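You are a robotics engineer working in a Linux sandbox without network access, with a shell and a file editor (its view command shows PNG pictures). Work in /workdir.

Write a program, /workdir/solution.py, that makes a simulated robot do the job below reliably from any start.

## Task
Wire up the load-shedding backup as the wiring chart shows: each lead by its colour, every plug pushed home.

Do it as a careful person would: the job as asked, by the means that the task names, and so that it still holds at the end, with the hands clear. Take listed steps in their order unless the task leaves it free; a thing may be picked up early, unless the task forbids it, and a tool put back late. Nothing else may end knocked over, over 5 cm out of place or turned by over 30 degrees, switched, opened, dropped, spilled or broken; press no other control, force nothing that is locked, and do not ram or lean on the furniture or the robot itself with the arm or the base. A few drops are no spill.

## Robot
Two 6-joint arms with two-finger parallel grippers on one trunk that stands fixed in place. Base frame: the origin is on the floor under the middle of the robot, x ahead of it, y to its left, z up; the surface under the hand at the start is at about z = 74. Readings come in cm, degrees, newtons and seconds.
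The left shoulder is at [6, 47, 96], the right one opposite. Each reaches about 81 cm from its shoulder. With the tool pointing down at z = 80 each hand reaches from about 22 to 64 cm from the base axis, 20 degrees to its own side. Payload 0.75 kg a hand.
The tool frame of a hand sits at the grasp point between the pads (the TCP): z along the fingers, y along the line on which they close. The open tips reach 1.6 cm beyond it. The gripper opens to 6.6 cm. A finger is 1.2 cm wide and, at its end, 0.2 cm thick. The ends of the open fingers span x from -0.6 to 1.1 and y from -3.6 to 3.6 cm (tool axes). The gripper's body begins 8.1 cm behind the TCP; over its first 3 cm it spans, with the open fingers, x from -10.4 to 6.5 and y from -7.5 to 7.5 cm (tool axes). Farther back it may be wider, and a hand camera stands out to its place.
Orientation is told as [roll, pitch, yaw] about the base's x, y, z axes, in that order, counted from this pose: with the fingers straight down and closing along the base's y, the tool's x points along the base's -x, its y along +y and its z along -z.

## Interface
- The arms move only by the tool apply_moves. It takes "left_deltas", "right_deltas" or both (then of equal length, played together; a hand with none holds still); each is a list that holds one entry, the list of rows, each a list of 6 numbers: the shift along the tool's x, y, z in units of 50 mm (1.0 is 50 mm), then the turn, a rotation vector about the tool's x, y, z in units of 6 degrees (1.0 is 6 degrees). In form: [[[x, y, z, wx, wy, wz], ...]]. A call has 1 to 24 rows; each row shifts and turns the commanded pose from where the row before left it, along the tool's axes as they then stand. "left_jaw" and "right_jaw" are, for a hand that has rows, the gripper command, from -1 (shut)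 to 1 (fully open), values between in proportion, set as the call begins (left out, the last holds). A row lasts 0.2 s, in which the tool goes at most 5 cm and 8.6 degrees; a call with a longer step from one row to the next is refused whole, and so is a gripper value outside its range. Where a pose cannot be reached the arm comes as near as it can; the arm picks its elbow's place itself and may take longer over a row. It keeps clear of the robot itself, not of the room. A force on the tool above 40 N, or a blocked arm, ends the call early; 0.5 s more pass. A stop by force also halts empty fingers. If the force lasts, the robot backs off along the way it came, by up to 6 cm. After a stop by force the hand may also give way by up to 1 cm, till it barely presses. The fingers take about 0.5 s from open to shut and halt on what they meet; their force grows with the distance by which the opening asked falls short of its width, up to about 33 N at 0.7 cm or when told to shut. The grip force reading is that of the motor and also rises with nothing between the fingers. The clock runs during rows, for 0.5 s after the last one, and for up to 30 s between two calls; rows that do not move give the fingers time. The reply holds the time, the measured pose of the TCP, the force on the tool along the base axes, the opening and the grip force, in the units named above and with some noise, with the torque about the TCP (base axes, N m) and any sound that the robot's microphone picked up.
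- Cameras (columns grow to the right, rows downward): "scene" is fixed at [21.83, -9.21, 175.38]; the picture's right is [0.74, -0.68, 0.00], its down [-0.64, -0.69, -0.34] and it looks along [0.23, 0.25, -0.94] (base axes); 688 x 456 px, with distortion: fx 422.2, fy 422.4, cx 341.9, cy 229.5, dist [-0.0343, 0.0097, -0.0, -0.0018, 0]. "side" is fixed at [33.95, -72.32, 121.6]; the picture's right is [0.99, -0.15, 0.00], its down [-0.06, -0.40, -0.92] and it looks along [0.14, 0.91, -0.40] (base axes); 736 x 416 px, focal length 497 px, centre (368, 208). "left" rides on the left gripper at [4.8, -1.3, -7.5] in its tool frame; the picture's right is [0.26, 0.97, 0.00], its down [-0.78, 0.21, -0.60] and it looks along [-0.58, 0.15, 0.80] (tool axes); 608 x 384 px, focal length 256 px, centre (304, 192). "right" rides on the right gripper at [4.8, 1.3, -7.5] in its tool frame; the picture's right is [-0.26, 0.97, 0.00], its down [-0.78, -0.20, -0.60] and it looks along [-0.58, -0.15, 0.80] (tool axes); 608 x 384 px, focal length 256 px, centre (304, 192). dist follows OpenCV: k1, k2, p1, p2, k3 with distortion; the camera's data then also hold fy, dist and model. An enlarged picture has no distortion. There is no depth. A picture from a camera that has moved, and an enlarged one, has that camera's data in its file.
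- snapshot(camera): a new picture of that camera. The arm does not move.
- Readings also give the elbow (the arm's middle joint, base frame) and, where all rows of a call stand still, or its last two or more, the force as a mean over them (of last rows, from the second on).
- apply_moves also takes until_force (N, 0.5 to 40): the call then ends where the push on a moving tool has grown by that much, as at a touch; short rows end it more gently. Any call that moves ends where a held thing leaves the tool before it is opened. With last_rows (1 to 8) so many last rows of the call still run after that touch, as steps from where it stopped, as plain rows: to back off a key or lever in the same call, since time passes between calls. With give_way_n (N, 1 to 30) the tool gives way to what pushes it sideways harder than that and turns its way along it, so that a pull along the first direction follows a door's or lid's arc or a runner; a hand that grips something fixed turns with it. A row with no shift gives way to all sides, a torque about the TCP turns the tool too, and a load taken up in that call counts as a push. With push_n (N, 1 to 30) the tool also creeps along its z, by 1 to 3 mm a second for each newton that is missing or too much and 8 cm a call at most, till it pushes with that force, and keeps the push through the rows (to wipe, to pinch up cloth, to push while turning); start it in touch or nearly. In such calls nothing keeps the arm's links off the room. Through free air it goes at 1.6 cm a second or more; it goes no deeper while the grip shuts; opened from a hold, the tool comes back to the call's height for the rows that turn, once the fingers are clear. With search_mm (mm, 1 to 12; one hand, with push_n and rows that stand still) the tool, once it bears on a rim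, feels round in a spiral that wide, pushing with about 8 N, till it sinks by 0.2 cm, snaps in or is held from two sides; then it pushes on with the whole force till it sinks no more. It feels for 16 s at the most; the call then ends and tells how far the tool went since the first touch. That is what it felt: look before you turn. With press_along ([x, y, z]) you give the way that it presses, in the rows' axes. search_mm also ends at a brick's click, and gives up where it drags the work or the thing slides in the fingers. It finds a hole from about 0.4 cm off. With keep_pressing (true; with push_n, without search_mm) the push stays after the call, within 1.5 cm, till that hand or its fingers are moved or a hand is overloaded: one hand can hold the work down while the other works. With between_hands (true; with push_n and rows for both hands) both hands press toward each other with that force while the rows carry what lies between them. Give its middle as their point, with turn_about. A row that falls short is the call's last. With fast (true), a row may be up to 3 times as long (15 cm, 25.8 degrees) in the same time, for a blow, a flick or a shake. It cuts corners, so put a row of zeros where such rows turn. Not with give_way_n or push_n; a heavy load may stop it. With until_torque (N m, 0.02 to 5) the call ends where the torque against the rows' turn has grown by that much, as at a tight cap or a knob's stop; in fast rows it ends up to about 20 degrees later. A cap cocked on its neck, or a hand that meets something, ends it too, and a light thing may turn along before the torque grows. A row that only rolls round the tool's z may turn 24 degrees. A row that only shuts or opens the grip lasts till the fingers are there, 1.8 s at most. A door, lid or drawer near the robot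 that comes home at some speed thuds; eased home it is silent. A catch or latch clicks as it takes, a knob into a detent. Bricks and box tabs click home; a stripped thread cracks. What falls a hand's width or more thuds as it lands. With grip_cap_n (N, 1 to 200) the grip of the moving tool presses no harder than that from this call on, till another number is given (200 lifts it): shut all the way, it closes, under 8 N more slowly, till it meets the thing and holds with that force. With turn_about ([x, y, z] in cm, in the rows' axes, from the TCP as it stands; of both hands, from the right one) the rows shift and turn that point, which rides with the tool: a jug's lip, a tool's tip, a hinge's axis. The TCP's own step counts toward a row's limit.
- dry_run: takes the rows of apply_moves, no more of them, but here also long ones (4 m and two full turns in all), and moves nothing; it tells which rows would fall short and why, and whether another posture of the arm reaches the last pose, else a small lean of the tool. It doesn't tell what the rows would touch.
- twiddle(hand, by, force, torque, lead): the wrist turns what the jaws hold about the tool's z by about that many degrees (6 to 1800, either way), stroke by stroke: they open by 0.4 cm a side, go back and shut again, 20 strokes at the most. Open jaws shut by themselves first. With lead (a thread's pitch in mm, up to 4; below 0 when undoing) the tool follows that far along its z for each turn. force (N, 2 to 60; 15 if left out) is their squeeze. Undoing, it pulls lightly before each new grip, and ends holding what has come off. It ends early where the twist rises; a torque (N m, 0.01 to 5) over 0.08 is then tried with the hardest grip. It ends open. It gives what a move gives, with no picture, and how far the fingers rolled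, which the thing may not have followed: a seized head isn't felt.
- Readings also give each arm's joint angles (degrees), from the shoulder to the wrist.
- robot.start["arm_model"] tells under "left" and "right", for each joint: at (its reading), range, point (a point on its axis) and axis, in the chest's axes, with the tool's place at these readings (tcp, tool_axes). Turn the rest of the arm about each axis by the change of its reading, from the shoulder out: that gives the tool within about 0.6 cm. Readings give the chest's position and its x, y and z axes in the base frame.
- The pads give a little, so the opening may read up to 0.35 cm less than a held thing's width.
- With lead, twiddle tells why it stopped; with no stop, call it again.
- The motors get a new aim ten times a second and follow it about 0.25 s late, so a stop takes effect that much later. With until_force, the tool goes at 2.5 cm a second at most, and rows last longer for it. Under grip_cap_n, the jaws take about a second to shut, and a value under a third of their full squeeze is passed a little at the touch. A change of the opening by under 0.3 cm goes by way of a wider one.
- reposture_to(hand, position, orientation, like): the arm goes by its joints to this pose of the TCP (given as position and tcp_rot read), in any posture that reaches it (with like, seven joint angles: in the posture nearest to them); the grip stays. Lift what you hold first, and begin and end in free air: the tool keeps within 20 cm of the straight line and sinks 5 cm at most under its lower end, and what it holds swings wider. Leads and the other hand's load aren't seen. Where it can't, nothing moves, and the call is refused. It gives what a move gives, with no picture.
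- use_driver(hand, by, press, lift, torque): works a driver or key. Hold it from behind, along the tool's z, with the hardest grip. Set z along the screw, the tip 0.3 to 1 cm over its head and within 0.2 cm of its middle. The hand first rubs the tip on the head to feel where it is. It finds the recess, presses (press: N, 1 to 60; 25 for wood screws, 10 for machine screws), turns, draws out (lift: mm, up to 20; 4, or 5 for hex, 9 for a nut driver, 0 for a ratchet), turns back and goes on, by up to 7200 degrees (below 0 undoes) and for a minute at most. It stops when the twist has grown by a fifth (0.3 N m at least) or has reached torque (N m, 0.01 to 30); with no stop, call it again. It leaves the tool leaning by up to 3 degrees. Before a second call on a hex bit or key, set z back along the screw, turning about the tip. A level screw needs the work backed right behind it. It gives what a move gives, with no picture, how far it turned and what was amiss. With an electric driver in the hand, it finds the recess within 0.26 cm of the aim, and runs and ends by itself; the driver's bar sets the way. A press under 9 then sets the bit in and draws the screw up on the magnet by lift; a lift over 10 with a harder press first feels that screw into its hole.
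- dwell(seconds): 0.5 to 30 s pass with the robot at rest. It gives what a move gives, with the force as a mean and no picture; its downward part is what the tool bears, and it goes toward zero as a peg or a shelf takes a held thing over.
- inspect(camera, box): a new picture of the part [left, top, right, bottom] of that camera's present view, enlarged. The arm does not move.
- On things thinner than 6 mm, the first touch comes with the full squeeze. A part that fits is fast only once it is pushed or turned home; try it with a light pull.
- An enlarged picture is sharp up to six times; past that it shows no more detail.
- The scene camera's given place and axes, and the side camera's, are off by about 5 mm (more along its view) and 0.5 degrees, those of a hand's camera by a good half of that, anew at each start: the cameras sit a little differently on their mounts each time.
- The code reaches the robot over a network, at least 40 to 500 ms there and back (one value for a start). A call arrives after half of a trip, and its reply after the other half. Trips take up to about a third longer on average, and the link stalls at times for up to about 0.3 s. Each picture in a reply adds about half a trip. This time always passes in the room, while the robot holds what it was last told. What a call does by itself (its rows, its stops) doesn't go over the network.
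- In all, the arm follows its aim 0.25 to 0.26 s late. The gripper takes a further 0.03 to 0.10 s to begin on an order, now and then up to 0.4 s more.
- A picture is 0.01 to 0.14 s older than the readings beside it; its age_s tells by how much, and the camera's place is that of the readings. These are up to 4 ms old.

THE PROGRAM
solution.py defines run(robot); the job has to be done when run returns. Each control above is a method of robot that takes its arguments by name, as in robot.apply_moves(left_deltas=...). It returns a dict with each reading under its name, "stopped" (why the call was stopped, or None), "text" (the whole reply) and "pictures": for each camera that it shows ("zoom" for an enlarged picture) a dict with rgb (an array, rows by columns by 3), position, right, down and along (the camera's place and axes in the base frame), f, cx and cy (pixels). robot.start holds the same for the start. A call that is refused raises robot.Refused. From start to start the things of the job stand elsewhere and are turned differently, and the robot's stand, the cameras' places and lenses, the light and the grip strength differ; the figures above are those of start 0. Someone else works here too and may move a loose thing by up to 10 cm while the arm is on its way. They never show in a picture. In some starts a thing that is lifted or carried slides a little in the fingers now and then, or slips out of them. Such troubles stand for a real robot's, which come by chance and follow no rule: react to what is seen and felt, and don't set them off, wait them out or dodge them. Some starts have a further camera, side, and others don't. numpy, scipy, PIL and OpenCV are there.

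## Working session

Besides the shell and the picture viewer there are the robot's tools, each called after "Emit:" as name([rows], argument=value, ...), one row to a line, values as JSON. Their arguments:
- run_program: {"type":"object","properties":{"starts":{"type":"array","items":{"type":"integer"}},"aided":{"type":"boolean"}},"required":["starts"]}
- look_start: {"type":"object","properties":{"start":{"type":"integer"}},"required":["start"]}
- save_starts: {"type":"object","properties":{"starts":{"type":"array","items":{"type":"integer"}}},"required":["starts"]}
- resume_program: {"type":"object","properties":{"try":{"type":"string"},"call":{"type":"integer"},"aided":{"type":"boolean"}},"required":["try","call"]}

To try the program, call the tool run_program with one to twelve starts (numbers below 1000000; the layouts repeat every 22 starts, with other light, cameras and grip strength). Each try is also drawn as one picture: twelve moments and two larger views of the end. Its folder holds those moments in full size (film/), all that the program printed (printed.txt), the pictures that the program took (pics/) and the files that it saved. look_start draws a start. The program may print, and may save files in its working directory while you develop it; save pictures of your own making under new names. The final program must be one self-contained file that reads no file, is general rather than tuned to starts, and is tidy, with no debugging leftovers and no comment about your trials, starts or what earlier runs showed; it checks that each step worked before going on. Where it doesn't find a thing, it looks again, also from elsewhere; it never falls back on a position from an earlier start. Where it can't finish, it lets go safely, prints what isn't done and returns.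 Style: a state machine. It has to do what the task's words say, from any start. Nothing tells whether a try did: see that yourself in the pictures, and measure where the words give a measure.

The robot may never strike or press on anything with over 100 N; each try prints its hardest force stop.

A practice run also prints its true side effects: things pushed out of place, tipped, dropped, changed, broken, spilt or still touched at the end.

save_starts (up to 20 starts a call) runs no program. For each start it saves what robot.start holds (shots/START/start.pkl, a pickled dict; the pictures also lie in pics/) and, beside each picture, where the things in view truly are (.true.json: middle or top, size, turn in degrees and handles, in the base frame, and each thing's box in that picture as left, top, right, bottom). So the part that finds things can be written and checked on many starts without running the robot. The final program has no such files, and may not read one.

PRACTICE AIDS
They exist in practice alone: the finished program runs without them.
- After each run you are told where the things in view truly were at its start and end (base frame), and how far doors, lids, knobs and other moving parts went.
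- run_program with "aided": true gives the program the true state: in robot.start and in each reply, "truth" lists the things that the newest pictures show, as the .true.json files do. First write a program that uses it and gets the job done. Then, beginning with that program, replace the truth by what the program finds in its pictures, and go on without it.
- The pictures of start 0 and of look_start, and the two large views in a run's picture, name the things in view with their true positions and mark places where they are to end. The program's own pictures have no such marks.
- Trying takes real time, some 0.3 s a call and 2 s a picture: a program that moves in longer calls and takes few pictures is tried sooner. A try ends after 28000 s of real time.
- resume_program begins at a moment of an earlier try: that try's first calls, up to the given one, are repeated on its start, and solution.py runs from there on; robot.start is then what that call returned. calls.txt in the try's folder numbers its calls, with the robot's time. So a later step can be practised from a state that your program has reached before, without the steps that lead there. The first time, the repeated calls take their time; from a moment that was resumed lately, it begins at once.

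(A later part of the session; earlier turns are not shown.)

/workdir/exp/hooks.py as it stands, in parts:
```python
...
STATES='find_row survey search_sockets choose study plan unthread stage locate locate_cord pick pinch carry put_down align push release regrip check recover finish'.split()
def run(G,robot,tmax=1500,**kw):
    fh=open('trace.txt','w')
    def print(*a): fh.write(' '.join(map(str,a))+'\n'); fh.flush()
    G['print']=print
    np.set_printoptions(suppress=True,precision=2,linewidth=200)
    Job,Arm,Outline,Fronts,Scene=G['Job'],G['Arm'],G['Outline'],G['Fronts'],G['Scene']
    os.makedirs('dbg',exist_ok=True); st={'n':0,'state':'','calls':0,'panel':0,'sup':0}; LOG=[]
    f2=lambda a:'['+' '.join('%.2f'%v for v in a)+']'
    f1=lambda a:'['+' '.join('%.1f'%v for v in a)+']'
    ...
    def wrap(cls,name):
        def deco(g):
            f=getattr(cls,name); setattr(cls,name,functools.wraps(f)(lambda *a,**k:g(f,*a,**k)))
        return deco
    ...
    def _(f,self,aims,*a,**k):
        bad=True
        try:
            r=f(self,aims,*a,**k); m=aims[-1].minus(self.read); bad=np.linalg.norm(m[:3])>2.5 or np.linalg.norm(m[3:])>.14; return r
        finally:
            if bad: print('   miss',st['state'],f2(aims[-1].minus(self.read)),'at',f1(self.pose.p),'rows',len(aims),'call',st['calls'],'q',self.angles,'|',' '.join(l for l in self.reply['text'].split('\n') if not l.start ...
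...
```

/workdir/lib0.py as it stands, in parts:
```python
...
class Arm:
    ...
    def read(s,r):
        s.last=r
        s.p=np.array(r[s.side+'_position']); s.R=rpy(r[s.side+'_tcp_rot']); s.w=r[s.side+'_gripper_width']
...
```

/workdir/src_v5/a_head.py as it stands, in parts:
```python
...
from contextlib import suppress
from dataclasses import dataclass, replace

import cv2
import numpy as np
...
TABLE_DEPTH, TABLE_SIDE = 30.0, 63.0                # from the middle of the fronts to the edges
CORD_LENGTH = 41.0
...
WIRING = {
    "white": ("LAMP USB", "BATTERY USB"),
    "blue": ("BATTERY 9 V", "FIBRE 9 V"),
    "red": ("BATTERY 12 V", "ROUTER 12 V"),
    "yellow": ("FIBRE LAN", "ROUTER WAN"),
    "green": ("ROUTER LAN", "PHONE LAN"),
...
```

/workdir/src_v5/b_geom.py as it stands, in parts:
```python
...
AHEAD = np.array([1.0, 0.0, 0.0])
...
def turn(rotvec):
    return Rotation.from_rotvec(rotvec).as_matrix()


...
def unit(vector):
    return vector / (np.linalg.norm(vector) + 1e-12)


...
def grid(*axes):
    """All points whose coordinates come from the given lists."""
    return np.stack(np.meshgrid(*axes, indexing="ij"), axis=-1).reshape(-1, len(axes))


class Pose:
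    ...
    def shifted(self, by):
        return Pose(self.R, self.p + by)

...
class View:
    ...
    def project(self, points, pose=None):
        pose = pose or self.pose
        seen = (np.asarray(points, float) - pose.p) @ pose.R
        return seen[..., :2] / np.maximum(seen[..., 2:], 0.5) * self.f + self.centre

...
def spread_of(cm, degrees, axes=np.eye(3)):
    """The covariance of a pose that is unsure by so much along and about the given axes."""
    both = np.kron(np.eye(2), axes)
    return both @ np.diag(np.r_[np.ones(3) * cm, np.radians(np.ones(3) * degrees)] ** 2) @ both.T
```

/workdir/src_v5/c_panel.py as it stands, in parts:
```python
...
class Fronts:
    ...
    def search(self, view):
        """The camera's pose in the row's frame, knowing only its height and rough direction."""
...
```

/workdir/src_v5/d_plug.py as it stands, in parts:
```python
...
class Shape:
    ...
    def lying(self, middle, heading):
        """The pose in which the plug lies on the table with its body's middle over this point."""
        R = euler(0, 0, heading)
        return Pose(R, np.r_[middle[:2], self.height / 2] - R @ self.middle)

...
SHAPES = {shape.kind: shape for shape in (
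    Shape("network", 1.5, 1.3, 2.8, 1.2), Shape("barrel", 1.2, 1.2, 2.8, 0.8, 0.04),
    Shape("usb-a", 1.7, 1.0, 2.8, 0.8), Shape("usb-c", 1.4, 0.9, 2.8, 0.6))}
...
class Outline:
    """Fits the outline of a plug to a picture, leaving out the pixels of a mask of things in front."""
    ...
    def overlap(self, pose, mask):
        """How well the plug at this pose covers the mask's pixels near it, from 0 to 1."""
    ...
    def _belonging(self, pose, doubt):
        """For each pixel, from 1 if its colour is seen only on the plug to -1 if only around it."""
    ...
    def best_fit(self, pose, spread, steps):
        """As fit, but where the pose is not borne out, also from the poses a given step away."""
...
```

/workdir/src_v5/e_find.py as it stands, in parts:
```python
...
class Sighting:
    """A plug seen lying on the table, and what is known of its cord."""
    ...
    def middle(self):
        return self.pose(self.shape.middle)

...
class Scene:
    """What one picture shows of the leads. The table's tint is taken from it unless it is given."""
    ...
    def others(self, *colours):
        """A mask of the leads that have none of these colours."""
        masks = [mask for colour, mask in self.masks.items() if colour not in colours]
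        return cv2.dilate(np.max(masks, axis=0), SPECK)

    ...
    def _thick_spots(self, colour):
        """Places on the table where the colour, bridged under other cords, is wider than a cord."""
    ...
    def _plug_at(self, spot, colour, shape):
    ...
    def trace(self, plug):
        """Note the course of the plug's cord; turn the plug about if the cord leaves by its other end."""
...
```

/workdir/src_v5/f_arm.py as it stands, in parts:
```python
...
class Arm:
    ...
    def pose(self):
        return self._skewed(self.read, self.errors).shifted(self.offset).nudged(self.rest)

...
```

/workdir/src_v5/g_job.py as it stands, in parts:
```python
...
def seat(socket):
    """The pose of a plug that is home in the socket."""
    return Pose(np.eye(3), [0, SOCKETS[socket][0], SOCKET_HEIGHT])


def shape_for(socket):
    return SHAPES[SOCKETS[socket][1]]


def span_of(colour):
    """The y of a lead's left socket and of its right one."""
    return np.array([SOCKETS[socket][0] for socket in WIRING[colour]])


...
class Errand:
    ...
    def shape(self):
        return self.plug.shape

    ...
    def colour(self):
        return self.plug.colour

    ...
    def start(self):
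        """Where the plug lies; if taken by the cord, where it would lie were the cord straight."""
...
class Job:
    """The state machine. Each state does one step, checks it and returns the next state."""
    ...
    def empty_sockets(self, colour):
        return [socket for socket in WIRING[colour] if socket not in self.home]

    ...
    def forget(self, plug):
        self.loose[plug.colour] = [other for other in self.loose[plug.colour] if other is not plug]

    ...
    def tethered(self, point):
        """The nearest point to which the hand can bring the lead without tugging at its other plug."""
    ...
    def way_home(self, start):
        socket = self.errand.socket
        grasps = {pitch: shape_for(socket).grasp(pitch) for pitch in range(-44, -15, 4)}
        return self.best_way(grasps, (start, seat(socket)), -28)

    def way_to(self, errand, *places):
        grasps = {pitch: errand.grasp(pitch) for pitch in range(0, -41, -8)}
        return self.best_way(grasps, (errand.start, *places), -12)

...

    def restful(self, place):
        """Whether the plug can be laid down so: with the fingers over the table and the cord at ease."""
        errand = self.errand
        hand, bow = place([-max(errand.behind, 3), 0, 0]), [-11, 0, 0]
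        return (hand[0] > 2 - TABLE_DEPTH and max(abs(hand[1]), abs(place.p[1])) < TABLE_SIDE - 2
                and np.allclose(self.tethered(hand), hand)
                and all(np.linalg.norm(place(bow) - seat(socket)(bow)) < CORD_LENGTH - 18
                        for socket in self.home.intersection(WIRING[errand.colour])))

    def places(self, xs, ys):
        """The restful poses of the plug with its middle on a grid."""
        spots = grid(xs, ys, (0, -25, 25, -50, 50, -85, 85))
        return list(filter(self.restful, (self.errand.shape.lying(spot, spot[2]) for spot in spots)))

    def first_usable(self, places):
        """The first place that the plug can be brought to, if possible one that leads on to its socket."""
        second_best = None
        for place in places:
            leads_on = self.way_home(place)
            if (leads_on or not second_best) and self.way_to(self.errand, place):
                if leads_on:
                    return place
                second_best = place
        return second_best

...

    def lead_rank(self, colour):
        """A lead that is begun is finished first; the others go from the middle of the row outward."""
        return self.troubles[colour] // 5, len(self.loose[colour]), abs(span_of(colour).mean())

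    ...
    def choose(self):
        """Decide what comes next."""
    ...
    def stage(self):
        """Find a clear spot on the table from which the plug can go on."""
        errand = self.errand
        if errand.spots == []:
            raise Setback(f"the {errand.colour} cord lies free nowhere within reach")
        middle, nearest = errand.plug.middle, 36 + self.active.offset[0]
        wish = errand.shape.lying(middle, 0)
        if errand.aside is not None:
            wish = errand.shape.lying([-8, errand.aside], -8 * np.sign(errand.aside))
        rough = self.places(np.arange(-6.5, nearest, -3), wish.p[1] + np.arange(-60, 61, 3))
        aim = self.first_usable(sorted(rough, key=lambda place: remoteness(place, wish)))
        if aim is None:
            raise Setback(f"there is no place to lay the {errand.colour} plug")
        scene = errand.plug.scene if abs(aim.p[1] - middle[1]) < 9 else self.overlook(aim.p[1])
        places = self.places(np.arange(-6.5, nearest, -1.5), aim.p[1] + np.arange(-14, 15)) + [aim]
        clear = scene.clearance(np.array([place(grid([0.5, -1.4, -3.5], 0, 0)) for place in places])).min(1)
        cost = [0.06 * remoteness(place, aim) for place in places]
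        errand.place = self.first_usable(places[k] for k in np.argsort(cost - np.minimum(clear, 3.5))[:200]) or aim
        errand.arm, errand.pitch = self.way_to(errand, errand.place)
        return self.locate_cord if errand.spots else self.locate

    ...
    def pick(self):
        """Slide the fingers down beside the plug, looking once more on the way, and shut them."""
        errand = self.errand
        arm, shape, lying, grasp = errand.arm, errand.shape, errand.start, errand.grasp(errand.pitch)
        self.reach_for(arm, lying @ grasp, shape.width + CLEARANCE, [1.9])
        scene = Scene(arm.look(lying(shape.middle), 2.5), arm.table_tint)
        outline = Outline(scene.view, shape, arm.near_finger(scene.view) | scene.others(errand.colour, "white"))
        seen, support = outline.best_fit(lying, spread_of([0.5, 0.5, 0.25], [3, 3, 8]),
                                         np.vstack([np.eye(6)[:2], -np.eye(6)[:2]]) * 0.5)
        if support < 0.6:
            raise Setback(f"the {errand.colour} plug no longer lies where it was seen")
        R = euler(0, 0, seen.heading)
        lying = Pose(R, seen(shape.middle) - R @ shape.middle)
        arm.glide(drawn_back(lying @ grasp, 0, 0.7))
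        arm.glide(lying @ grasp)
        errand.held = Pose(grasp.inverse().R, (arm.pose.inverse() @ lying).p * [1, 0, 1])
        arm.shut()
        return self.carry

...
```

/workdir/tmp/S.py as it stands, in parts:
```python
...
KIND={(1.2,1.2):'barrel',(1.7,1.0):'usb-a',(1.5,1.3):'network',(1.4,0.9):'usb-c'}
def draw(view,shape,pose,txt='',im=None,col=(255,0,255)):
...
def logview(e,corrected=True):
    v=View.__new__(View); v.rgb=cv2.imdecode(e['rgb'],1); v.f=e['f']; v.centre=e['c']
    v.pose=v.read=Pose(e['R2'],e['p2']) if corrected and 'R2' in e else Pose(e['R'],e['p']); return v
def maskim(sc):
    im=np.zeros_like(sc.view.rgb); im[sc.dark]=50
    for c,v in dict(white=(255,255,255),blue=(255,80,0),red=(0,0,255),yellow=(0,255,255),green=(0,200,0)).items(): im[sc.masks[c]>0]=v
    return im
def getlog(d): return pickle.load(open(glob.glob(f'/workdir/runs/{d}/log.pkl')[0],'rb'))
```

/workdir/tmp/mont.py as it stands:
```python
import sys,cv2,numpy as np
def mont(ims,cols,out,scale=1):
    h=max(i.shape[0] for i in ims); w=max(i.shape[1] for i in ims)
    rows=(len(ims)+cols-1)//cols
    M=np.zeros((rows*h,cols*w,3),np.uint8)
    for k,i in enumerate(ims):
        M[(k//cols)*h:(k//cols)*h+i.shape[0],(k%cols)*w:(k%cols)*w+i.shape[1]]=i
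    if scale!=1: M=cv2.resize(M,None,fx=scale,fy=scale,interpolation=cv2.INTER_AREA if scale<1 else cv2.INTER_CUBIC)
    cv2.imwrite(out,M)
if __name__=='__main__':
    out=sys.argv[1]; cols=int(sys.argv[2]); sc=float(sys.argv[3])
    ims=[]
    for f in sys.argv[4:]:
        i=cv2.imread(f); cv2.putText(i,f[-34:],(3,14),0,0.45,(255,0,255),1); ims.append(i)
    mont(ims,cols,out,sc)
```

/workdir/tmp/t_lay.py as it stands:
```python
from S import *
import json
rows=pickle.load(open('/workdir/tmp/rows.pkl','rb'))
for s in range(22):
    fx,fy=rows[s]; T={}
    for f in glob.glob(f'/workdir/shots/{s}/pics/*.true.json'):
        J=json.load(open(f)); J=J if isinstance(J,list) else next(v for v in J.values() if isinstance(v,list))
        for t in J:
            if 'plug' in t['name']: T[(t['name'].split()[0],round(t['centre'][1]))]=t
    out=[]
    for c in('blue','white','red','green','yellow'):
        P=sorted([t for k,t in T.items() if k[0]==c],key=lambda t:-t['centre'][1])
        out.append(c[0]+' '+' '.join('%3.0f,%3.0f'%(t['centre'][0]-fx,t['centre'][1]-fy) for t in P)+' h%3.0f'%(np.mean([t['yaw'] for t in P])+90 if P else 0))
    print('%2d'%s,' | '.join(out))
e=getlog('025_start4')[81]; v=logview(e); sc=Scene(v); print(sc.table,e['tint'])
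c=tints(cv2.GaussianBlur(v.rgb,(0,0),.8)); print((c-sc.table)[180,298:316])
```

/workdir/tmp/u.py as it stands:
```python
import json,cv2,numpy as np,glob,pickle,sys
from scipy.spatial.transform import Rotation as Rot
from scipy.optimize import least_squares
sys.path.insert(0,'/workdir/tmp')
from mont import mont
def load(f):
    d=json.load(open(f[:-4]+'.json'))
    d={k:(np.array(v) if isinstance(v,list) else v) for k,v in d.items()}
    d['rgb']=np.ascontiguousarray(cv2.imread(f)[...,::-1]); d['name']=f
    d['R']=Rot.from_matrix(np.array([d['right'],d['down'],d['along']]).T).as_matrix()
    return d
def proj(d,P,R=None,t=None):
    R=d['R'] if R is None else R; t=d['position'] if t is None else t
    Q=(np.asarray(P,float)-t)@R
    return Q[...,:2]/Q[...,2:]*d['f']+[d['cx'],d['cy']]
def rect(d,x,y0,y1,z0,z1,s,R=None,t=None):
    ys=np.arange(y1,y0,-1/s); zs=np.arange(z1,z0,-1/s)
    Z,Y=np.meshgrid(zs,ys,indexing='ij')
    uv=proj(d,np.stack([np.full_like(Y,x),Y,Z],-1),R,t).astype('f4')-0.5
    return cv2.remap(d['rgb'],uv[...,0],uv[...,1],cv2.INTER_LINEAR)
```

View /workdir/tmp/m.jpg

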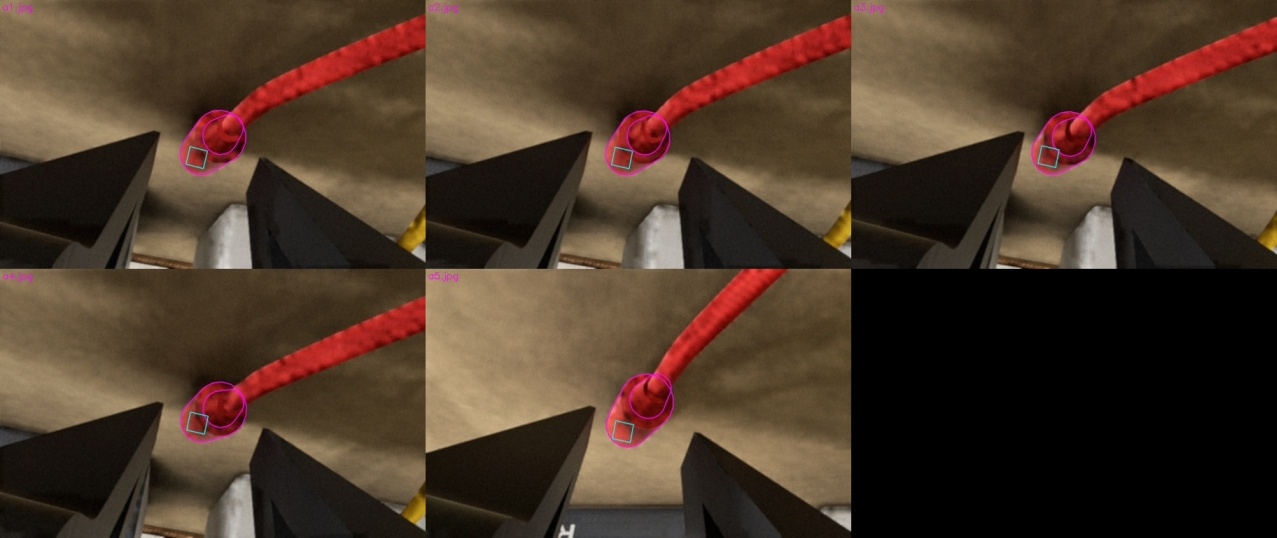

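```bash
cd /workdir && python3 - <<'E'
import glob,re
for f in sorted(glob.glob('runs/02[356]_start*/trace.txt')):
    L=open(f).read().split('\n'); last=''
    for i,l in enumerate(L):
        if l.startswith(' pick'): last=l
        m=re.search(r'close s(\S+) \[.*?\] \[(\S+) (\S+) (\S+)\]',l)
        if m and abs(float(m[3]))>7 and 'SHIFT' not in last:
            h=[x.strip()[:60] for x in L[i+1:i+14] if 'hold' in x or 'Setback' in x][:1]
            print(f.split('/')[1],last[:22],m[1],m[3],h)
E
```

```text
023_start1  pick right -24 at [-9 1.00 7.1 ['hold s0.98 [-0.16 -0.03 -0.09] pitch 8 nose [-3.56 -0.13 0.1']
023_start12  pick right -28 at [-6 0.85 7.6 ['hold s1.00 [0.10 -0.03 -0.76] pitch -1 nose [-3.53 -0.09 0.0']
023_start6  pick left -28 at [-10 1.00 7.9 ['Setback: the fingers shut to 0.0 cm, not on the red lead.']
025_start10  pick left -28 at [-15 0.98 13.2 ['hold s0.78 [-0.19 0.02 -0.02] pitch 13 nose [-3.93 0.16 -0.6']
025_start6  pick right -28 at [-1 0.61 10.5 ['Setback: the fingers shut to 1.71 cm, not on the green lead.']
025_start6  pick right -28 at [-1 0.61 10.6 ['Setback: the fingers shut to 1.71 cm, not on the green lead.']
025_start6  pick right -28 at [-6 0.97 19.9 ['hold s1.00 [-0.15 -0.01 -0.54] pitch 20 nose [-3.97 0.10 0.1']
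```

```bash
cd /workdir && python3 - <<'E'
p='src/g_job.py'; s=open(p).read()
old=s[s.index('    def first_usable'):s.index('    def lead_rank')]
new='''    def sprung(self, place):
        """How a plug that is laid down so may come to rest, as its cord draws it back and into line."""
        errand = self.errand
        ends = [seat(socket) for socket in self.home.intersection(WIRING[errand.colour])]
        ends += [plug.pose for plug in self.loose[errand.colour] if plug is not errand.plug] + [place]
        away = unit((place.p - ends[0]([-17, 0, 0])) * [1, 1, 0])
        heading = place.heading + 0.6 * wrap(np.degrees(np.arctan2(away[1], away[0])) - place.heading)
        return errand.shape.lying(place(errand.shape.middle) - away, heading)

    def first_usable(self, places):
        """The first place that the plug can be brought to, of those that lead on to its socket most surely."""
        best, record = None, -1
        for place in places:
            worth = 1 + bool(self.way_home(self.sprung(place))) if self.way_home(place) else 0
            if worth > record and self.way_to(self.errand, place):
                best, record = place, worth
            if record == 2:
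                break
        return best

    def pairs(self, colour):
        """The lead's loose plugs with their sockets, matched so that it is not crossed over itself.

        If the lead needs both arms, the socket nearer to the robot's middle comes first: that leaves
        slack to pass the other plug across. Else the pair whose move drags the other plug less does.
        A pair that keeps failing gives up its turn.
        """
        plugs = sorted(self.loose[colour], key=lambda plug: -plug.middle[1])
        sockets, (left, right) = self.empty_sockets(colour), span_of(colour)
        if len(plugs) == 1:
            return [(plugs[0], sockets[0])]
        if all(plug.shape is not shape_for(socket) for plug, socket in zip(plugs, sockets)):
            plugs.reverse()
        middle, (first, second) = self.active.offset[1], (plug.middle[1] for plug in plugs)
        right_first = abs(first - right - 22) < abs(left - second - 22)
        if right < middle < left and right < first and second < left:
            right_first = middle - right < left - middle
        return list(zip(plugs, sockets))[::-1 if right_first != self.failures[colour] // 3 % 2 else 1]

'''
s=s.replace(old,new)
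s=s.replace('''        errand.place = self.first_usable(places[k] for k in np.argsort(cost - np.minimum(clear, 3.5))[:200]) or aim
''','''        errand.place = self.first_usable([places[k] for k in np.argsort(cost - clear.clip(0, 3.5))[:200]] + [aim])
''')
s=s.replace("aim.p[1] + np.arange(-14, 15)) + [aim]","aim.p[1] + np.arange(-14, 15)) + [aim]")
s=s.replace('''        seen, support = outline.best_fit(lying, spread_of([0.5, 0.5, 0.25], [3, 3, 8]),
                                         np.vstack([np.eye(6)[:2], -np.eye(6)[:2]]) * 0.5)
''','''        slides = np.diag([0.5, 0.5, 0, 0, 0.3, 0])[[4, 0, 1]]
        seen, support = outline.best_fit(lying, spread_of([0.5, 0.5, 0.25], [3, 3, 8]), [*slides, *-slides[1:]])
''')
open(p,'w').write(s)
p='exp/hooks.py'; s=open(p).read()
s=s.replace("np.linalg.norm(m[:3])>2.5","np.linalg.norm(m[:3])>3.6").replace("tmax=1500","tmax=2500")
open(p,'w').write(s)
E
cat > tmp/t_plan3.py <<'E'
# whole-job planner test with a crude cord model
from S import *
import json
rows=pickle.load(open('/workdir/tmp/rows.pkl','rb'))
class R: pass
class Sc:
    def clearance(s,p): return np.full(p.shape[:-1],5.)
def drag(j,e,end):
    for o in j.loose[e.colour]:
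        if o is e.plug: continue
        d=o.middle-end.p; d[2]=0; n=np.linalg.norm(d)
        if n>20:
            m=end.p+d*(20+.25*(n-20))/n if n<40 else end.p+d*25/n
            m[0]=min(m[0],-9)
            o.pose=o.shape.lying(m,np.sign(d[1])*min(75,(n-12)*3.5))
for s in map(int,sys.argv[1:]) if sys.argv[1:] else range(22):
    r=R(); r.start=pickle.load(open(f'/workdir/shots/{s}/start.pkl','rb')); j=Job(r); fx,fy=rows[s]
    for a in j.arms: a.offset=np.array([-fx,-fy,-74.])
    T={}
    for f in glob.glob(f'/workdir/shots/{s}/pics/*.true.json'):
        for t in json.load(open(f))['things']:
            if 'plug' in t['name']: T[(t['name'].split()[0],round(t['centre'][1]))]=t
    for (c,_),t in T.items():
        sh=SHAPES[KIND[tuple(sorted(t['size'])[1::-1])]]
        j.loose[c].append(Sighting(c,sh,sh.lying(np.array(t['centre'])+j.active.offset,t['yaw']+90),scene=Sc()))
    j.overlook=lambda y:Sc(); o=[]; t=time.time(); ns=0
    for k in range(40):
        st=j.choose(); e=j.errand
        if st.__name__!='plan': break
        st=st()
        if st.__name__=='locate':
            o.append(e.colour[0].upper()+e.arm.side[0]); j.forget(e.plug); j.home.add(e.socket); drag(j,e,seat(e.socket).shifted([-4,0,0])); continue
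        if st.__name__!='stage': o.append('!!%s %s %s'%(st.__name__,e.colour,e.plug.middle)+' h%.0f'%e.plug.pose.heading); break
        st(); ns+=1; sp=j.sprung(e.place); w=1+bool(j.way_home(sp)) if j.way_home(e.place) else 0
        o.append(e.colour[0]+('' if e.aside is not None and w==2 else '(%.0f,%.0f,%.0f>%.0f,%.0f,%.0f)%s'%(*e.plug.middle[:2],e.plug.pose.heading,*e.place(e.shape.middle)[:2],e.place.heading,e.arm.side[0]))+'?'*(2-w))
        e.plug.pose=e.shape.lying(e.place(e.shape.middle)-[.8,0,0],e.place.heading+.8*wrap(sp.heading-e.place.heading)); drag(j,e,e.plug.pose); j.troubles[e.colour]+=.7
    print(s,'fy%.0f'%fy,' '.join(o),'| %d %.0fs'%(ns,time.time()-t),flush=True)
E
cd tmp && (python3 t_plan3.py 0 1 2 3 4 5 6 7 8 9 10 > a.txt & python3 t_plan3.py 11 12 13 14 15 16 17 18 19 20 21 > b.txt; wait; cat a.txt b.txt)
```

```text
0 fy9 w w g g r(-18,8,13>-18,-4,50)l Rr Rl y(-11,-16,6>-12,-16,-85)r Yl Yr Bl Bl Gr Gr Wl Wl | 6 5s
1 fy-10 w w g g Rl Rr Yr Yr b(-15,19,-11>-16,16,50)l Br Bl Gr Gr Wl Wl | 5 1s
2 fy0 w w g g Rr Rl Yr Yr Bl Bl Gr Gr Wl Wl | 4 1s
3 fy10 w w g g r(-15,-5,-24>-16,-11,0)l Rr Rl y(-13,-29,-21>-12,-20,-85)r Yl Yr Bl Bl Gr Gr Wl Wl | 6 4s
4 fy-2 w w g g Rl Rr Yr Yr Bl Bl Gr Gr Wl Wl | 4 1s
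5 fy-10 w w g g r(-9,2,2>-12,11,0)r Rl Rr Yr Yr b(-4,32,8>-12,8,0)l Br Bl Gr Gr Wl Wl | 6 5s
6 fy3 w w g g r(-8,-0,-8>-12,-3,0)l Rr Rl y(-19,-25,32>-16,-25,-50)r Yr Yr Bl Bl Gr Gr Wl Wl | 6 2s
7 fy4 w w g g Rr Rl y(-6,-27,21>-6,-27,-50)r Yr Yr Bl Bl Gr Gr Wl Wl | 5 1s
8 fy-11 w w g g Rl Rr Yr Yr b(-10,25,13>-10,19,85)l Br Bl Gr Gr Wl Wl | 5 2s
9 fy-2 w w g g Rl Rr Yr Yr b(-14,27,-18>-12,27,25)l Bl Bl Gr Gr Wl Wl | 5 1s
10 fy-7 w w g g Rl Rr Yr Yr b(-6,28,-4>-12,7,25)l Br Bl Gr Gr Wl Wl | 5 4s
11 fy4 w w g g Rr Rl Yr Yr Bl Bl Gr Gr Wl Wl | 4 1s
12 fy0 w w g g Rr Rl Yr Yr Bl Bl Gr Gr Wl Wl | 4 1s
13 fy-5 w w g g Rl Rr Yr Yr b(-12,26,-22>-10,29,85)l Bl Bl Gr Gr Wl Wl | 5 2s
14 fy0 w w g g Rr Rl Yr Yr Bl Bl Gr Gr Wl Wl | 4 1s
15 fy-6 w w g g Rl Rr Yr Yr b(-8,30,29>-16,6,0)l Br Bl Gr Gr Wl Wl | 5 4s
16 fy-1 w w g g Rl Rr Yr Yr Bl Bl Gr Gr Wl Wl | 4 1s
17 fy-11 w w g g Rl Rr Yr Yr b(-4,35,2>-12,8,0)l Br Bl Gr Gr Wl Wl | 5 4s
18 fy9 w w g g Rr Rl y(-11,-30,38>-10,-9,-25)r Yl Yr b(-10,32,-13>-10,32,0)l b(-10,32,-19>-10,32,0)l b(-10,32,-19>-10,32,0)l b(-10,32,-19>-10,32,0)l b(-10,32,-19>-10,32,0)l b(-10,32,-19>-10,32,0)l b(-10,32,-19>-10,32,0)l b(-10,32,-19>-10,32,0)l Gr Gr Wl Wl b(-10,32,-19>-10,32,0)l b(-10,32,-19>-10,32,0)l b(-10,32,-19>-10,32,0)l b(-10,32,-19>-10,32,0)l b(-10,32,-19>-10,32,0)l b(-10,32,-19>-10,32,0)l b(-10,32,-19>-10,32,0)l b(-10,32,-19>-10,32,0)l b(-10,32,-19>-10,32,0)l b(-10,32,-19>-10,32,0)l b(-10,32,-19>-10,32,0)l b(-10,32,-19>-10,32,0)l b(-10,32,-19>-10,32,0)l b(-10,32,-19>-10,32,0)l b(-10,32,-19>-10,32,0)l | 28 6s
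19 fy-1 w w g g Rl Rr Yr Yr Bl Bl Gr Gr Wl Wl | 4 1s
20 fy9 w w g g r(-6,-4,-9>-12,-10,0)l Rr Rl y(-16,-25,10>-16,-10,0)r Yl Yr Bl Bl Gr Gr Wl Wl | 6 3s
21 fy9 w w g g Rl Rl y(-8,-28,-12>-10,-10,0)r Yl Yr Bl Bl Gr Gr Wl Wl | 5 2s
```

```bash
cd /workdir && python3 - <<'E'
p='src/g_job.py'; s=open(p).read()
old=s[s.index('    def restful'):s.index('    def pairs')]
new='''    def sprung(self, place):
        """How a plug that is laid down so may come to rest, as its cord draws it back and into line."""
        errand = self.errand
        ends = [seat(socket) for socket in self.home.intersection(WIRING[errand.colour])]
        ends += [plug.pose for plug in self.loose[errand.colour] if plug is not errand.plug] + [place]
        away = unit((place.p - ends[0]([-17, 0, 0])) * [1, 1, 0])
        heading = place.heading + 0.6 * wrap(np.degrees(np.arctan2(away[1], away[0])) - place.heading)
        return errand.shape.lying(place(errand.shape.middle) - away, heading)

    def restful(self, place):
        """Whether the plug can be laid down so: with the fingers over the table and the cord at ease."""
        errand = self.errand
        hand, bow = place([-max(errand.behind, 3), 0, 0]), [-11, 0, 0]
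        return (hand[0] > 2 - TABLE_DEPTH and max(abs(hand[1]), abs(place.p[1])) < TABLE_SIDE - 2
                and abs(wrap(self.sprung(place).heading - place.heading)) < 48
                and np.allclose(self.tethered(hand), hand)
                and all(np.linalg.norm(place(bow) - seat(socket)(bow)) < CORD_LENGTH - 18
                        for socket in self.home.intersection(WIRING[errand.colour])))

    def places(self, xs, ys):
        """The restful poses of the plug with its middle on a grid."""
        spots = grid(xs, ys, (0, -25, 25, -50, 50, -85, 85))
        return list(filter(self.restful, (self.errand.shape.lying(spot, spot[2]) for spot in spots)))

    def first_usable(self, places):
        """The first place that the plug can be brought to, of those that lead on to its socket most surely."""
        best, record = None, -1
        for place in places:
            rest = self.sprung(place)
            worth = len(list(takewhile(self.way_home, (place, rest, rest.shifted(-1.5 * AHEAD)))))
            if worth > record and self.way_to(self.errand, place):
                best, record = place, worth
            if record == 3:
                break
        return best

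'''
s=s.replace(old,new)
open(p,'w').write(s)
p='src/a_head.py'; s=open(p).read()
s=s.replace("from dataclasses import dataclass, replace\n","from dataclasses import dataclass, replace\nfrom itertools import takewhile\n")
open(p,'w').write(s)
p='tmp/t_plan3.py'; s=open(p).read()
s=s.replace("e.aside is not None and w==2","e.aside is not None and w==2 and e.place.heading==0")
open(p,'w').write(s)
E
cd tmp && (python3 t_plan3.py 0 1 2 3 4 5 6 7 8 9 10 > a.txt & python3 t_plan3.py 11 12 13 14 15 16 17 18 19 20 21 > b.txt; wait; cat a.txt b.txt | cut -c1-260)
```

```text
0 fy9 w w g g r(-18,8,13>-18,-7,25)l Rr Rl y(-11,-16,6>-18,-6,0)r Yl Yr Bl Bl Gr Gr Wl Wl | 6 6s
1 fy-10 w w g g Rl Rr Yr Yr b(-15,19,-11>-16,13,25)l Br Bl Gr Gr Wl Wl | 5 2s
2 fy0 w w g(-12,-21,3>-6,-49,-25)r g Rr Rl Yr Yr Bl Bl Gr Gr Wl Wl | 4 1s
3 fy10 w w g g r(-15,-5,-24>-16,-11,0)l Rr Rl y(-13,-29,-21>-18,-14,-25)r Yl Yr Bl Bl Gr Gr Wl Wl | 6 4s
4 fy-2 w w g(-20,-15,-30>-6,-48,-25)r g Rl Rr Yr Yr Bl Bl Gr Gr Wl Wl | 4 1s
5 fy-10 w w g g r(-9,2,2>-12,11,0)r Rl Rr Yr Yr b(-4,32,8>-12,8,0)l Br Bl Gr Gr Wl Wl | 6 5s
6 fy3 w w g(-16,-8,17>-6,-53,-25)r g r(-8,-0,-8>-12,-3,0)l Rr Rl y(-19,-25,32>-12,-19,-25)r Yr Yr Bl Bl Gr Gr Wl Wl | 6 2s
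7 fy4 w w g(-14,-18,-12>-6,-54,-25)r g Rr Rl y(-6,-27,21>-6,-27,50)r Yr Yr Bl Bl Gr Gr Wl Wl | 5 1s
8 fy-11 w w g g Rl Rr Yr Yr b(-10,25,13>-12,13,25)l Br Bl Gr Gr Wl Wl | 5 3s
9 fy-2 w w g(-12,-19,-18>-6,-44,-25)r g Rl Rr Yr Yr b(-14,27,-18>-12,27,25)l Bl Bl Gr Gr Wl Wl | 5 1s
10 fy-7 w w g g Rl Rr Yr Yr b(-6,28,-4>-10,4,0)l Br Bl Gr Gr Wl Wl | 5 3s
11 fy4 w w g(-10,-9,26>-6,-51,-25)r g Rr Rl Yr Yr Bl Bl Gr Gr Wl Wl | 4 1s
12 fy0 w w g(-10,-11,29>-6,-51,-25)r g Rr Rl Yr Yr Bl Bl Gr Gr Wl Wl | 4 1s
13 fy-5 w w g g Rl Rr Yr Yr b(-12,26,-22>-10,44,50)l w b(-8,34,-22>-6,34,50)l Bl Bl Gr Gr Wl Wl | 7 5s
14 fy0 w w(-10,31,-75>-6,46,-25)l g(-6,-17,10>-6,-50,-25)r g Rr Rl Yr Yr Bl Bl Gr Gr Wl Wl | 4 1s
15 fy-6 w w g g Rl Rr Yr Yr b(-8,30,29>-16,6,0)l Br Bl Gr Gr Wl Wl | 5 4s
16 fy-1 w w g g Rl Rr Yr Yr Bl Bl Gr Gr Wl Wl | 4 1s
17 fy-11 w w g g Rl Rr Yr Yr b(-4,35,2>-12,8,0)l Br Bl Gr Gr Wl Wl | 5 4s
18 fy9 w w g(-6,-17,35>-6,-59,-25)r g Rr Rl y(-11,-30,38>-10,-6,0)r Yl Yr b(-10,32,-13>-10,32,-25)l Bl Bl Gr Gr Wl Wl | 6 3s
19 fy-1 w w g(-10,-18,12>-6,-48,-25)r g Rl Rr Yr Yr Bl Bl Gr Gr Wl Wl | 4 1s
20 fy9 w w g(-12,-18,26>-6,-51,25)r g r(-6,-4,-9>-12,-10,0)l Rr Rl y(-16,-25,10>-16,-10,0)r Yl Yr Bl Bl Gr Gr Wl Wl | 6 3s
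21 fy9 w w g(-9,-18,12>-6,-52,-25)r g Rl Rl y(-8,-28,-12>-10,-10,0)r Yl Yr Bl Bl Gr Gr Wl Wl | 5 2s
```

```bash
cd /workdir && python3 - <<'E'
p='src/g_job.py'; s=open(p).read()
s=s.replace('''        wish = errand.shape.lying(middle, 0)
''','''        wish = errand.shape.lying(middle + np.clip(seat(errand.socket).p - middle, -6, 6) * [0, 1, 0], 0)
''')
open(p,'w').write(s)
E
cd tmp && (python3 t_plan3.py 0 1 3 5 6 7 8 9 10 > a.txt & python3 t_plan3.py 13 15 17 18 20 21 > b.txt; wait; cat a.txt b.txt | cut -c1-260); python3 t_lay.py | cut -c1-200
```

```text
0 fy9 w w g g r(-18,8,13>-18,-7,25)l Rr Rl y(-11,-16,6>-16,-4,0)r Yl Yr Bl Bl Gr Gr Wl Wl | 6 4s
1 fy-10 w w g g Rl Rr Yr Yr b(-15,19,-11>-16,10,0)l Br Bl Gr Gr Wl Wl | 5 1s
3 fy10 w w g g r(-15,-5,-24>-16,-11,0)l Rr Rl y(-13,-29,-21>-16,-11,0)r Yl Yr Bl Bl Gr Gr Wl Wl | 6 3s
5 fy-10 w w g g r(-9,2,2>-12,11,0)r Rl Rr Yr Yr b(-4,32,8>-12,8,0)l Br Bl Gr Gr Wl Wl | 6 3s
6 fy3 w w g(-16,-8,17>-6,-53,-25)r g r(-8,-0,-8>-10,-6,0)l Rr Rl y(-19,-25,32>-12,-19,-25)r Yr Yr Bl Bl Gr Gr Wl Wl | 6 2s
7 fy4 w w g(-14,-18,-12>-6,-54,-25)r g Rr Rl y(-6,-27,21>-6,-21,50)r Yr Yr Bl Bl Gr Gr Wl Wl | 5 2s
8 fy-11 w w g g Rl Rr Yr Yr b(-10,25,13>-12,13,25)l Br Bl Gr Gr Wl Wl | 5 2s
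9 fy-2 w w g(-12,-19,-18>-6,-44,-25)r g Rl Rr Yr Yr b(-14,27,-18>-12,21,25)l Bl Bl Gr Gr Wl Wl | 5 2s
10 fy-7 w w g g Rl Rr Yr Yr b(-6,28,-4>-10,4,0)l Br Bl Gr Gr Wl Wl | 5 3s
13 fy-5 w w g g Rl Rr Yr Yr b(-12,26,-22>-16,2,0)l Br Bl Gr Gr Wl Wl | 5 3s
15 fy-6 w w g g Rl Rr Yr Yr b(-8,30,29>-16,6,0)l Br Bl Gr Gr Wl Wl | 5 3s
17 fy-11 w w g g Rl Rr Yr Yr b(-4,35,2>-12,8,0)l Br Bl Gr Gr Wl Wl | 5 3s
18 fy9 w w g(-6,-17,35>-6,-59,-25)r g Rr Rl y(-11,-30,38>-10,-6,0)r Yl Yr b(-10,32,-13>-10,26,0)l Bl Bl Gr Gr Wl Wl | 6 2s
20 fy9 w w g(-12,-18,26>-6,-51,25)r g r(-6,-4,-9>-6,-13,0)l Rr Rl y(-16,-25,10>-16,-10,0)r Yl Yr Bl Bl Gr Gr Wl Wl | 6 2s
21 fy9 w w g(-9,-18,12>-6,-52,-25)r g Rl Rl y(-8,-28,-12>-10,-10,0)r Yl Yr Bl Bl Gr Gr Wl Wl | 5 2s
 0 b -12, 34 -11, 25 h  7 | w -15, 19 -11, 10 h 12 | r -19, 15 -18,  8 h  9 | g -10,-10  -9,-19 h  8 | y -11,-16 -10,-25 h  6
 1 b -14, 28 -15, 19 h-10 | w  -6, 23  -9, 14 h-15 | r -10,  8 -12, -1 h-18 | g  -9, -8 -12,-17 h-20 | y  -8,-25  -8,-34 h  0
 2 b -10, 34 -14, 22 h-25 | w -10, 30  -8, 21 h 19 | r -14,  7  -8, -0 h 38 | g -12,-11 -12,-21 h  3 | y -11,-25 -11,-34 h  2
 3 b -10, 25  -9, 16 h -2 | w  -8, 20 -12, 11 h-12 | r -12,  4 -15, -5 h-24 | g  -6,-14  -5,-23 h  7 | y -13,-29 -16,-37 h-21
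 4 b  -5, 28  -7, 19 h-10 | w  -5, 23  -7, 14 h-10 | r -17, 20 -14,  9 h 14 | g -15, -7 -20,-15 h-30 | y  -7,-24 -12,-32 h-29
 5 b  -6, 41  -4, 32 h  8 | w  -8, 20  -8, 11 h -6 | r  -9,  2  -9, -7 h  2 | g -16, -7 -13,-16 h 19 | y -12,-28 -16,-37 h-24
 6 b  -4, 44  -8, 36 h-22 | w  -9, 23 -10, 14 h-12 | r  -7,  9  -8, -0 h -8 | g -18,  1 -16, -8 h 17 | y -19,-25 -14,-33 h 32
 7 b -10, 27 -14, 19 h-25 | w  -5, 23  -6, 14 h-11 | r -11,  6  -9, -3 h 13 | g -12, -9 -14,-18 h-12 | y  -6,-27  -3,-36 h 21
 8 b -12, 34 -10, 25 h 13 | w  -6, 19  -3, 10 h 17 | r -13,  8 -13, -2 h -2 | g  -9,-10  -9,-20 h  2 | y  -8,-24  -6,-33 h 12
 9 b -11, 37 -14, 27 h-16 | w  -9, 31  -8, 22 h  4 | r -11,  4 -13, -5 h-13 | g -10,-10 -12,-19 h-18 | y  -6,-19  -5,-28 h  5
10 b  -6, 37  -6, 28 h -4 | w -10, 21 -11, 12 h -8 | r  -5, 16  -8,  7 h-18 | g  -7, -7  -8,-16 h-10 | y  -9,-24  -6,-32 h 19
11 b  -6, 34  -5, 25 h  7 | w -11, 21  -8, 12 h 14 | r  -8,  5  -6, -4 h 15 | g -14, -1 -10, -9 h 26 | y  -9,-27 -12,-35 h-20
12 b -13, 31 -18, 23 h-31 | w -11, 20  -9, 11 h 11 | r  -6,  4  -6, -5 h  1 | g -15, -2 -10,-11 h 30 | y  -8,-27 -12,-35 h-24
13 b  -8, 34 -12, 26 h-22 | w -13, 32 -11, 21 h -2 | r  -7, 11  -9,  2 h-17 | g -14,-12 -14,-21 h -3 | y  -5,-29  -8,-38 h-20
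14 b  -6, 37 -10, 28 h-21 | w  -9, 21 -10, 13 h-14 | r  -4,  4  -9, -3 h-36 | g  -8, -8  -6,-17 h 10 | y  -8,-26 -11,-34 h-20
15 b -13, 38  -8, 30 h 29 | w  -8, 19  -9, 10 h -3 | r -12, 15 -11,  6 h  4 | g  -7, -8  -6,-17 h 10 | y  -7,-29 -12,-37 h-28
16 b -13, 25 -12, 15 h  6 | w -11, 20  -8, 11 h 19 | r  -7,  2 -10, -7 h-16 | g  -8,-14 -13,-21 h-35 | y  -7,-30  -6,-39 h  5
17 b  -5, 44  -4, 35 h  2 | w -12, 22 -11, 14 h 16 | r -12,  7 -11, -1 h-12 | g -16, -6 -14,-15 h 13 | y -16,-29 -11,-37 h 32
18 b  -8, 41 -10, 32 h-13 | w  -9, 23 -14, 15 h-27 | r -13,  8  -9,  0 h 26 | g -11, -9  -6,-17 h 35 | y -11,-30  -5,-37 h 38
19 b  -8, 38  -5, 30 h 14 | w -13, 19 -10, 10 h 19 | r -13,  5 -11, -4 h 14 | g -12, -9 -10,-18 h 12 | y  -7,-24  -8,-33 h -5
20 b -11, 33  -6, 25 h 33 | w  -8, 17  -8,  9 h -6 | r  -5,  5  -6, -4 h -9 | g -16,-10 -12,-18 h 26 | y -16,-25 -14,-34 h 10
21 b  -9, 37  -9, 27 h -4 | w  -7, 32 -13, 24 h-23 | r  -5, 13 -10,  5 h-30 | g -11, -9  -9,-18 h 12 | y  -8,-28 -10,-37 h-12
[ 0.06 -0.14  5.20] [ 0.06 -0.16  5.18]
[[-0.00  0.03 -0.09]
 [-0.02  0.07 -0.01]
 [-0.04  0.11  0.14]
 [-0.05  0.13  0.26]
 [-0.05  0.13  0.30]
 [-0.06  0.13  0.29]
 [-0.06  0.12  0.27]
 [-0.05  0.10  0.20]
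 [-0.04  0.07  0.03]
 [-0.01  0.02 -0.18]
 [ 0.01 -0.02 -0.24]
 [ 0.01 -0.02 -0.16]
 [ 0.01 -0.02 -0.09]
 [-0.00 -0.02 -0.07]
 [-0.00 -0.01 -0.04]
 [-0.01 -0.00 -0.02]
 [-0.00  0.00  0.00]
 [-0.01  0.01  0.01]]
```

```bash
cd /workdir/runs && python3 /workdir/tmp/mont.py /workdir/tmp/m.jpg 3 0.62 026_start5/dbg/029.jpg 026_start5/dbg/033.jpg 026_start5/dbg/040.jpg 026_start6/dbg/049.jpg 026_start6/dbg/057.jpg 026_start6/dbg/060.jpg 026_start6/dbg/066.jpg 026_start6/dbg/082.jpg 026_start6/dbg/092.jpg
```

```text
(no output)
```

View /workdir/tmp/m.jpg

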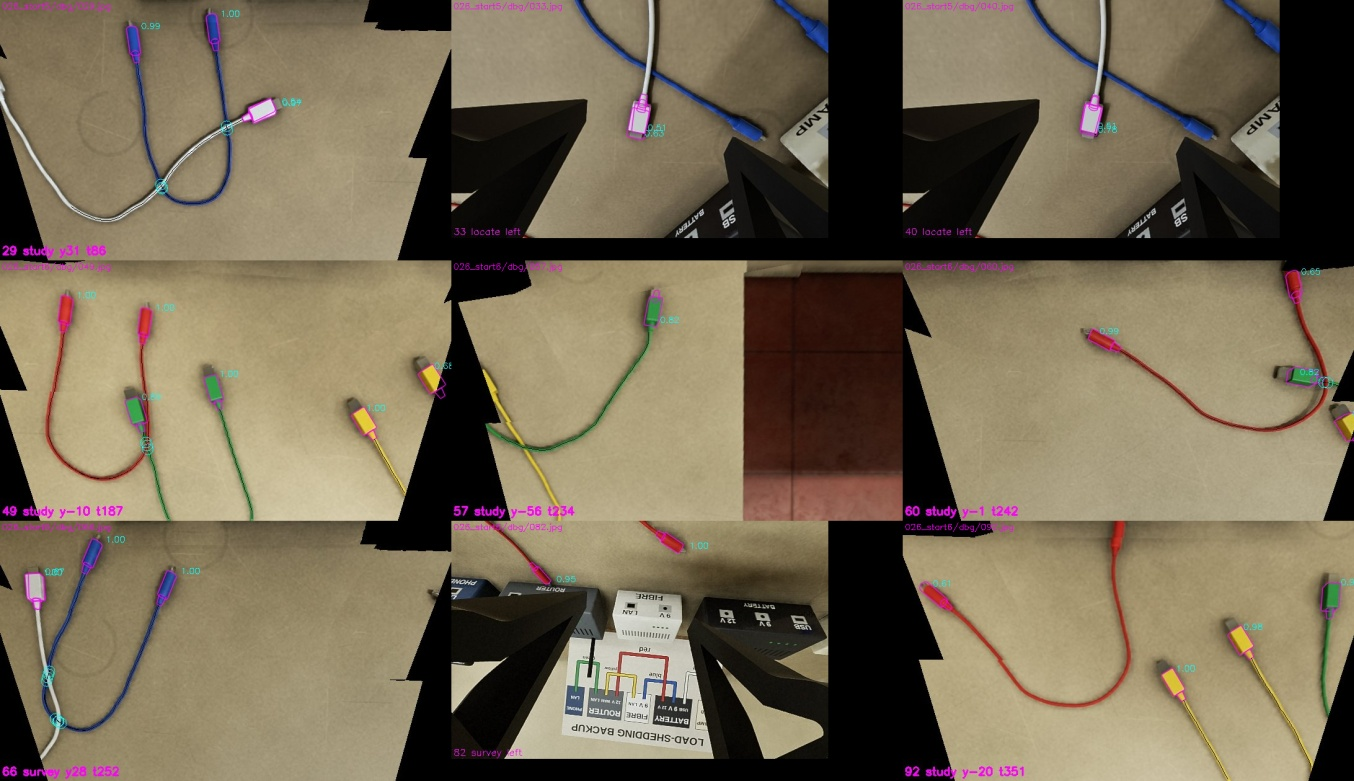

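```bash
cd /workdir/tmp && cat > t_w.py <<'E'
from S import *
out=[]
for run,n,c,kinds in (('026_start5',33,'white',['usb-a']),('026_start5',40,'white',['usb-a']),('026_start6',57,'green',['network'])):
    L=getlog(run); e=L[n-1]; v=logview(e); sc=Scene(v)
    for spot in sc._thick_spots(c):
        for k in kinds:
            p=sc._plug_at(spot,c,SHAPES[k]); O=Outline(v,SHAPES[k],sc.others(c)&(1-sc.masks[c]))
            print(n,k,'%.2f'%p.score,'ov %.2f'%O.overlap(p.pose,sc.masks[c]),p.middle,Rotation.from_matrix(p.pose.R).as_euler('xyz',degrees=True))
            u=v.project(p.middle).astype(int); im=draw(v,p.shape,p.pose)
            b=O._belonging(p.pose,.1); b=np.dstack([((b+1)*127).astype(np.uint8)]*3)
            out.append(np.hstack([cv2.resize(np.pad(x,((60,60),(60,60),(0,0)))[u[1]:u[1]+120,u[0]:u[0]+120],None,fx=2.5,fy=2.5,interpolation=cv2.INTER_CUBIC) for x in (v.rgb[...,::-1],im,maskim(sc),b)]))
cv2.imwrite('m.jpg',np.vstack(out))
E
python3 t_w.py
```

```text
33 usb-a 0.63 ov 0.79 [-12.63  26.30   0.59] [ -0.90   0.29 -66.87]
40 usb-a 0.78 ov 0.86 [-12.78  26.65   0.53] [ -0.75   1.14 -66.42]
57 network 0.82 ov 0.75 [ -5.90 -52.92   0.37] [  6.27  -3.54 169.08]
```

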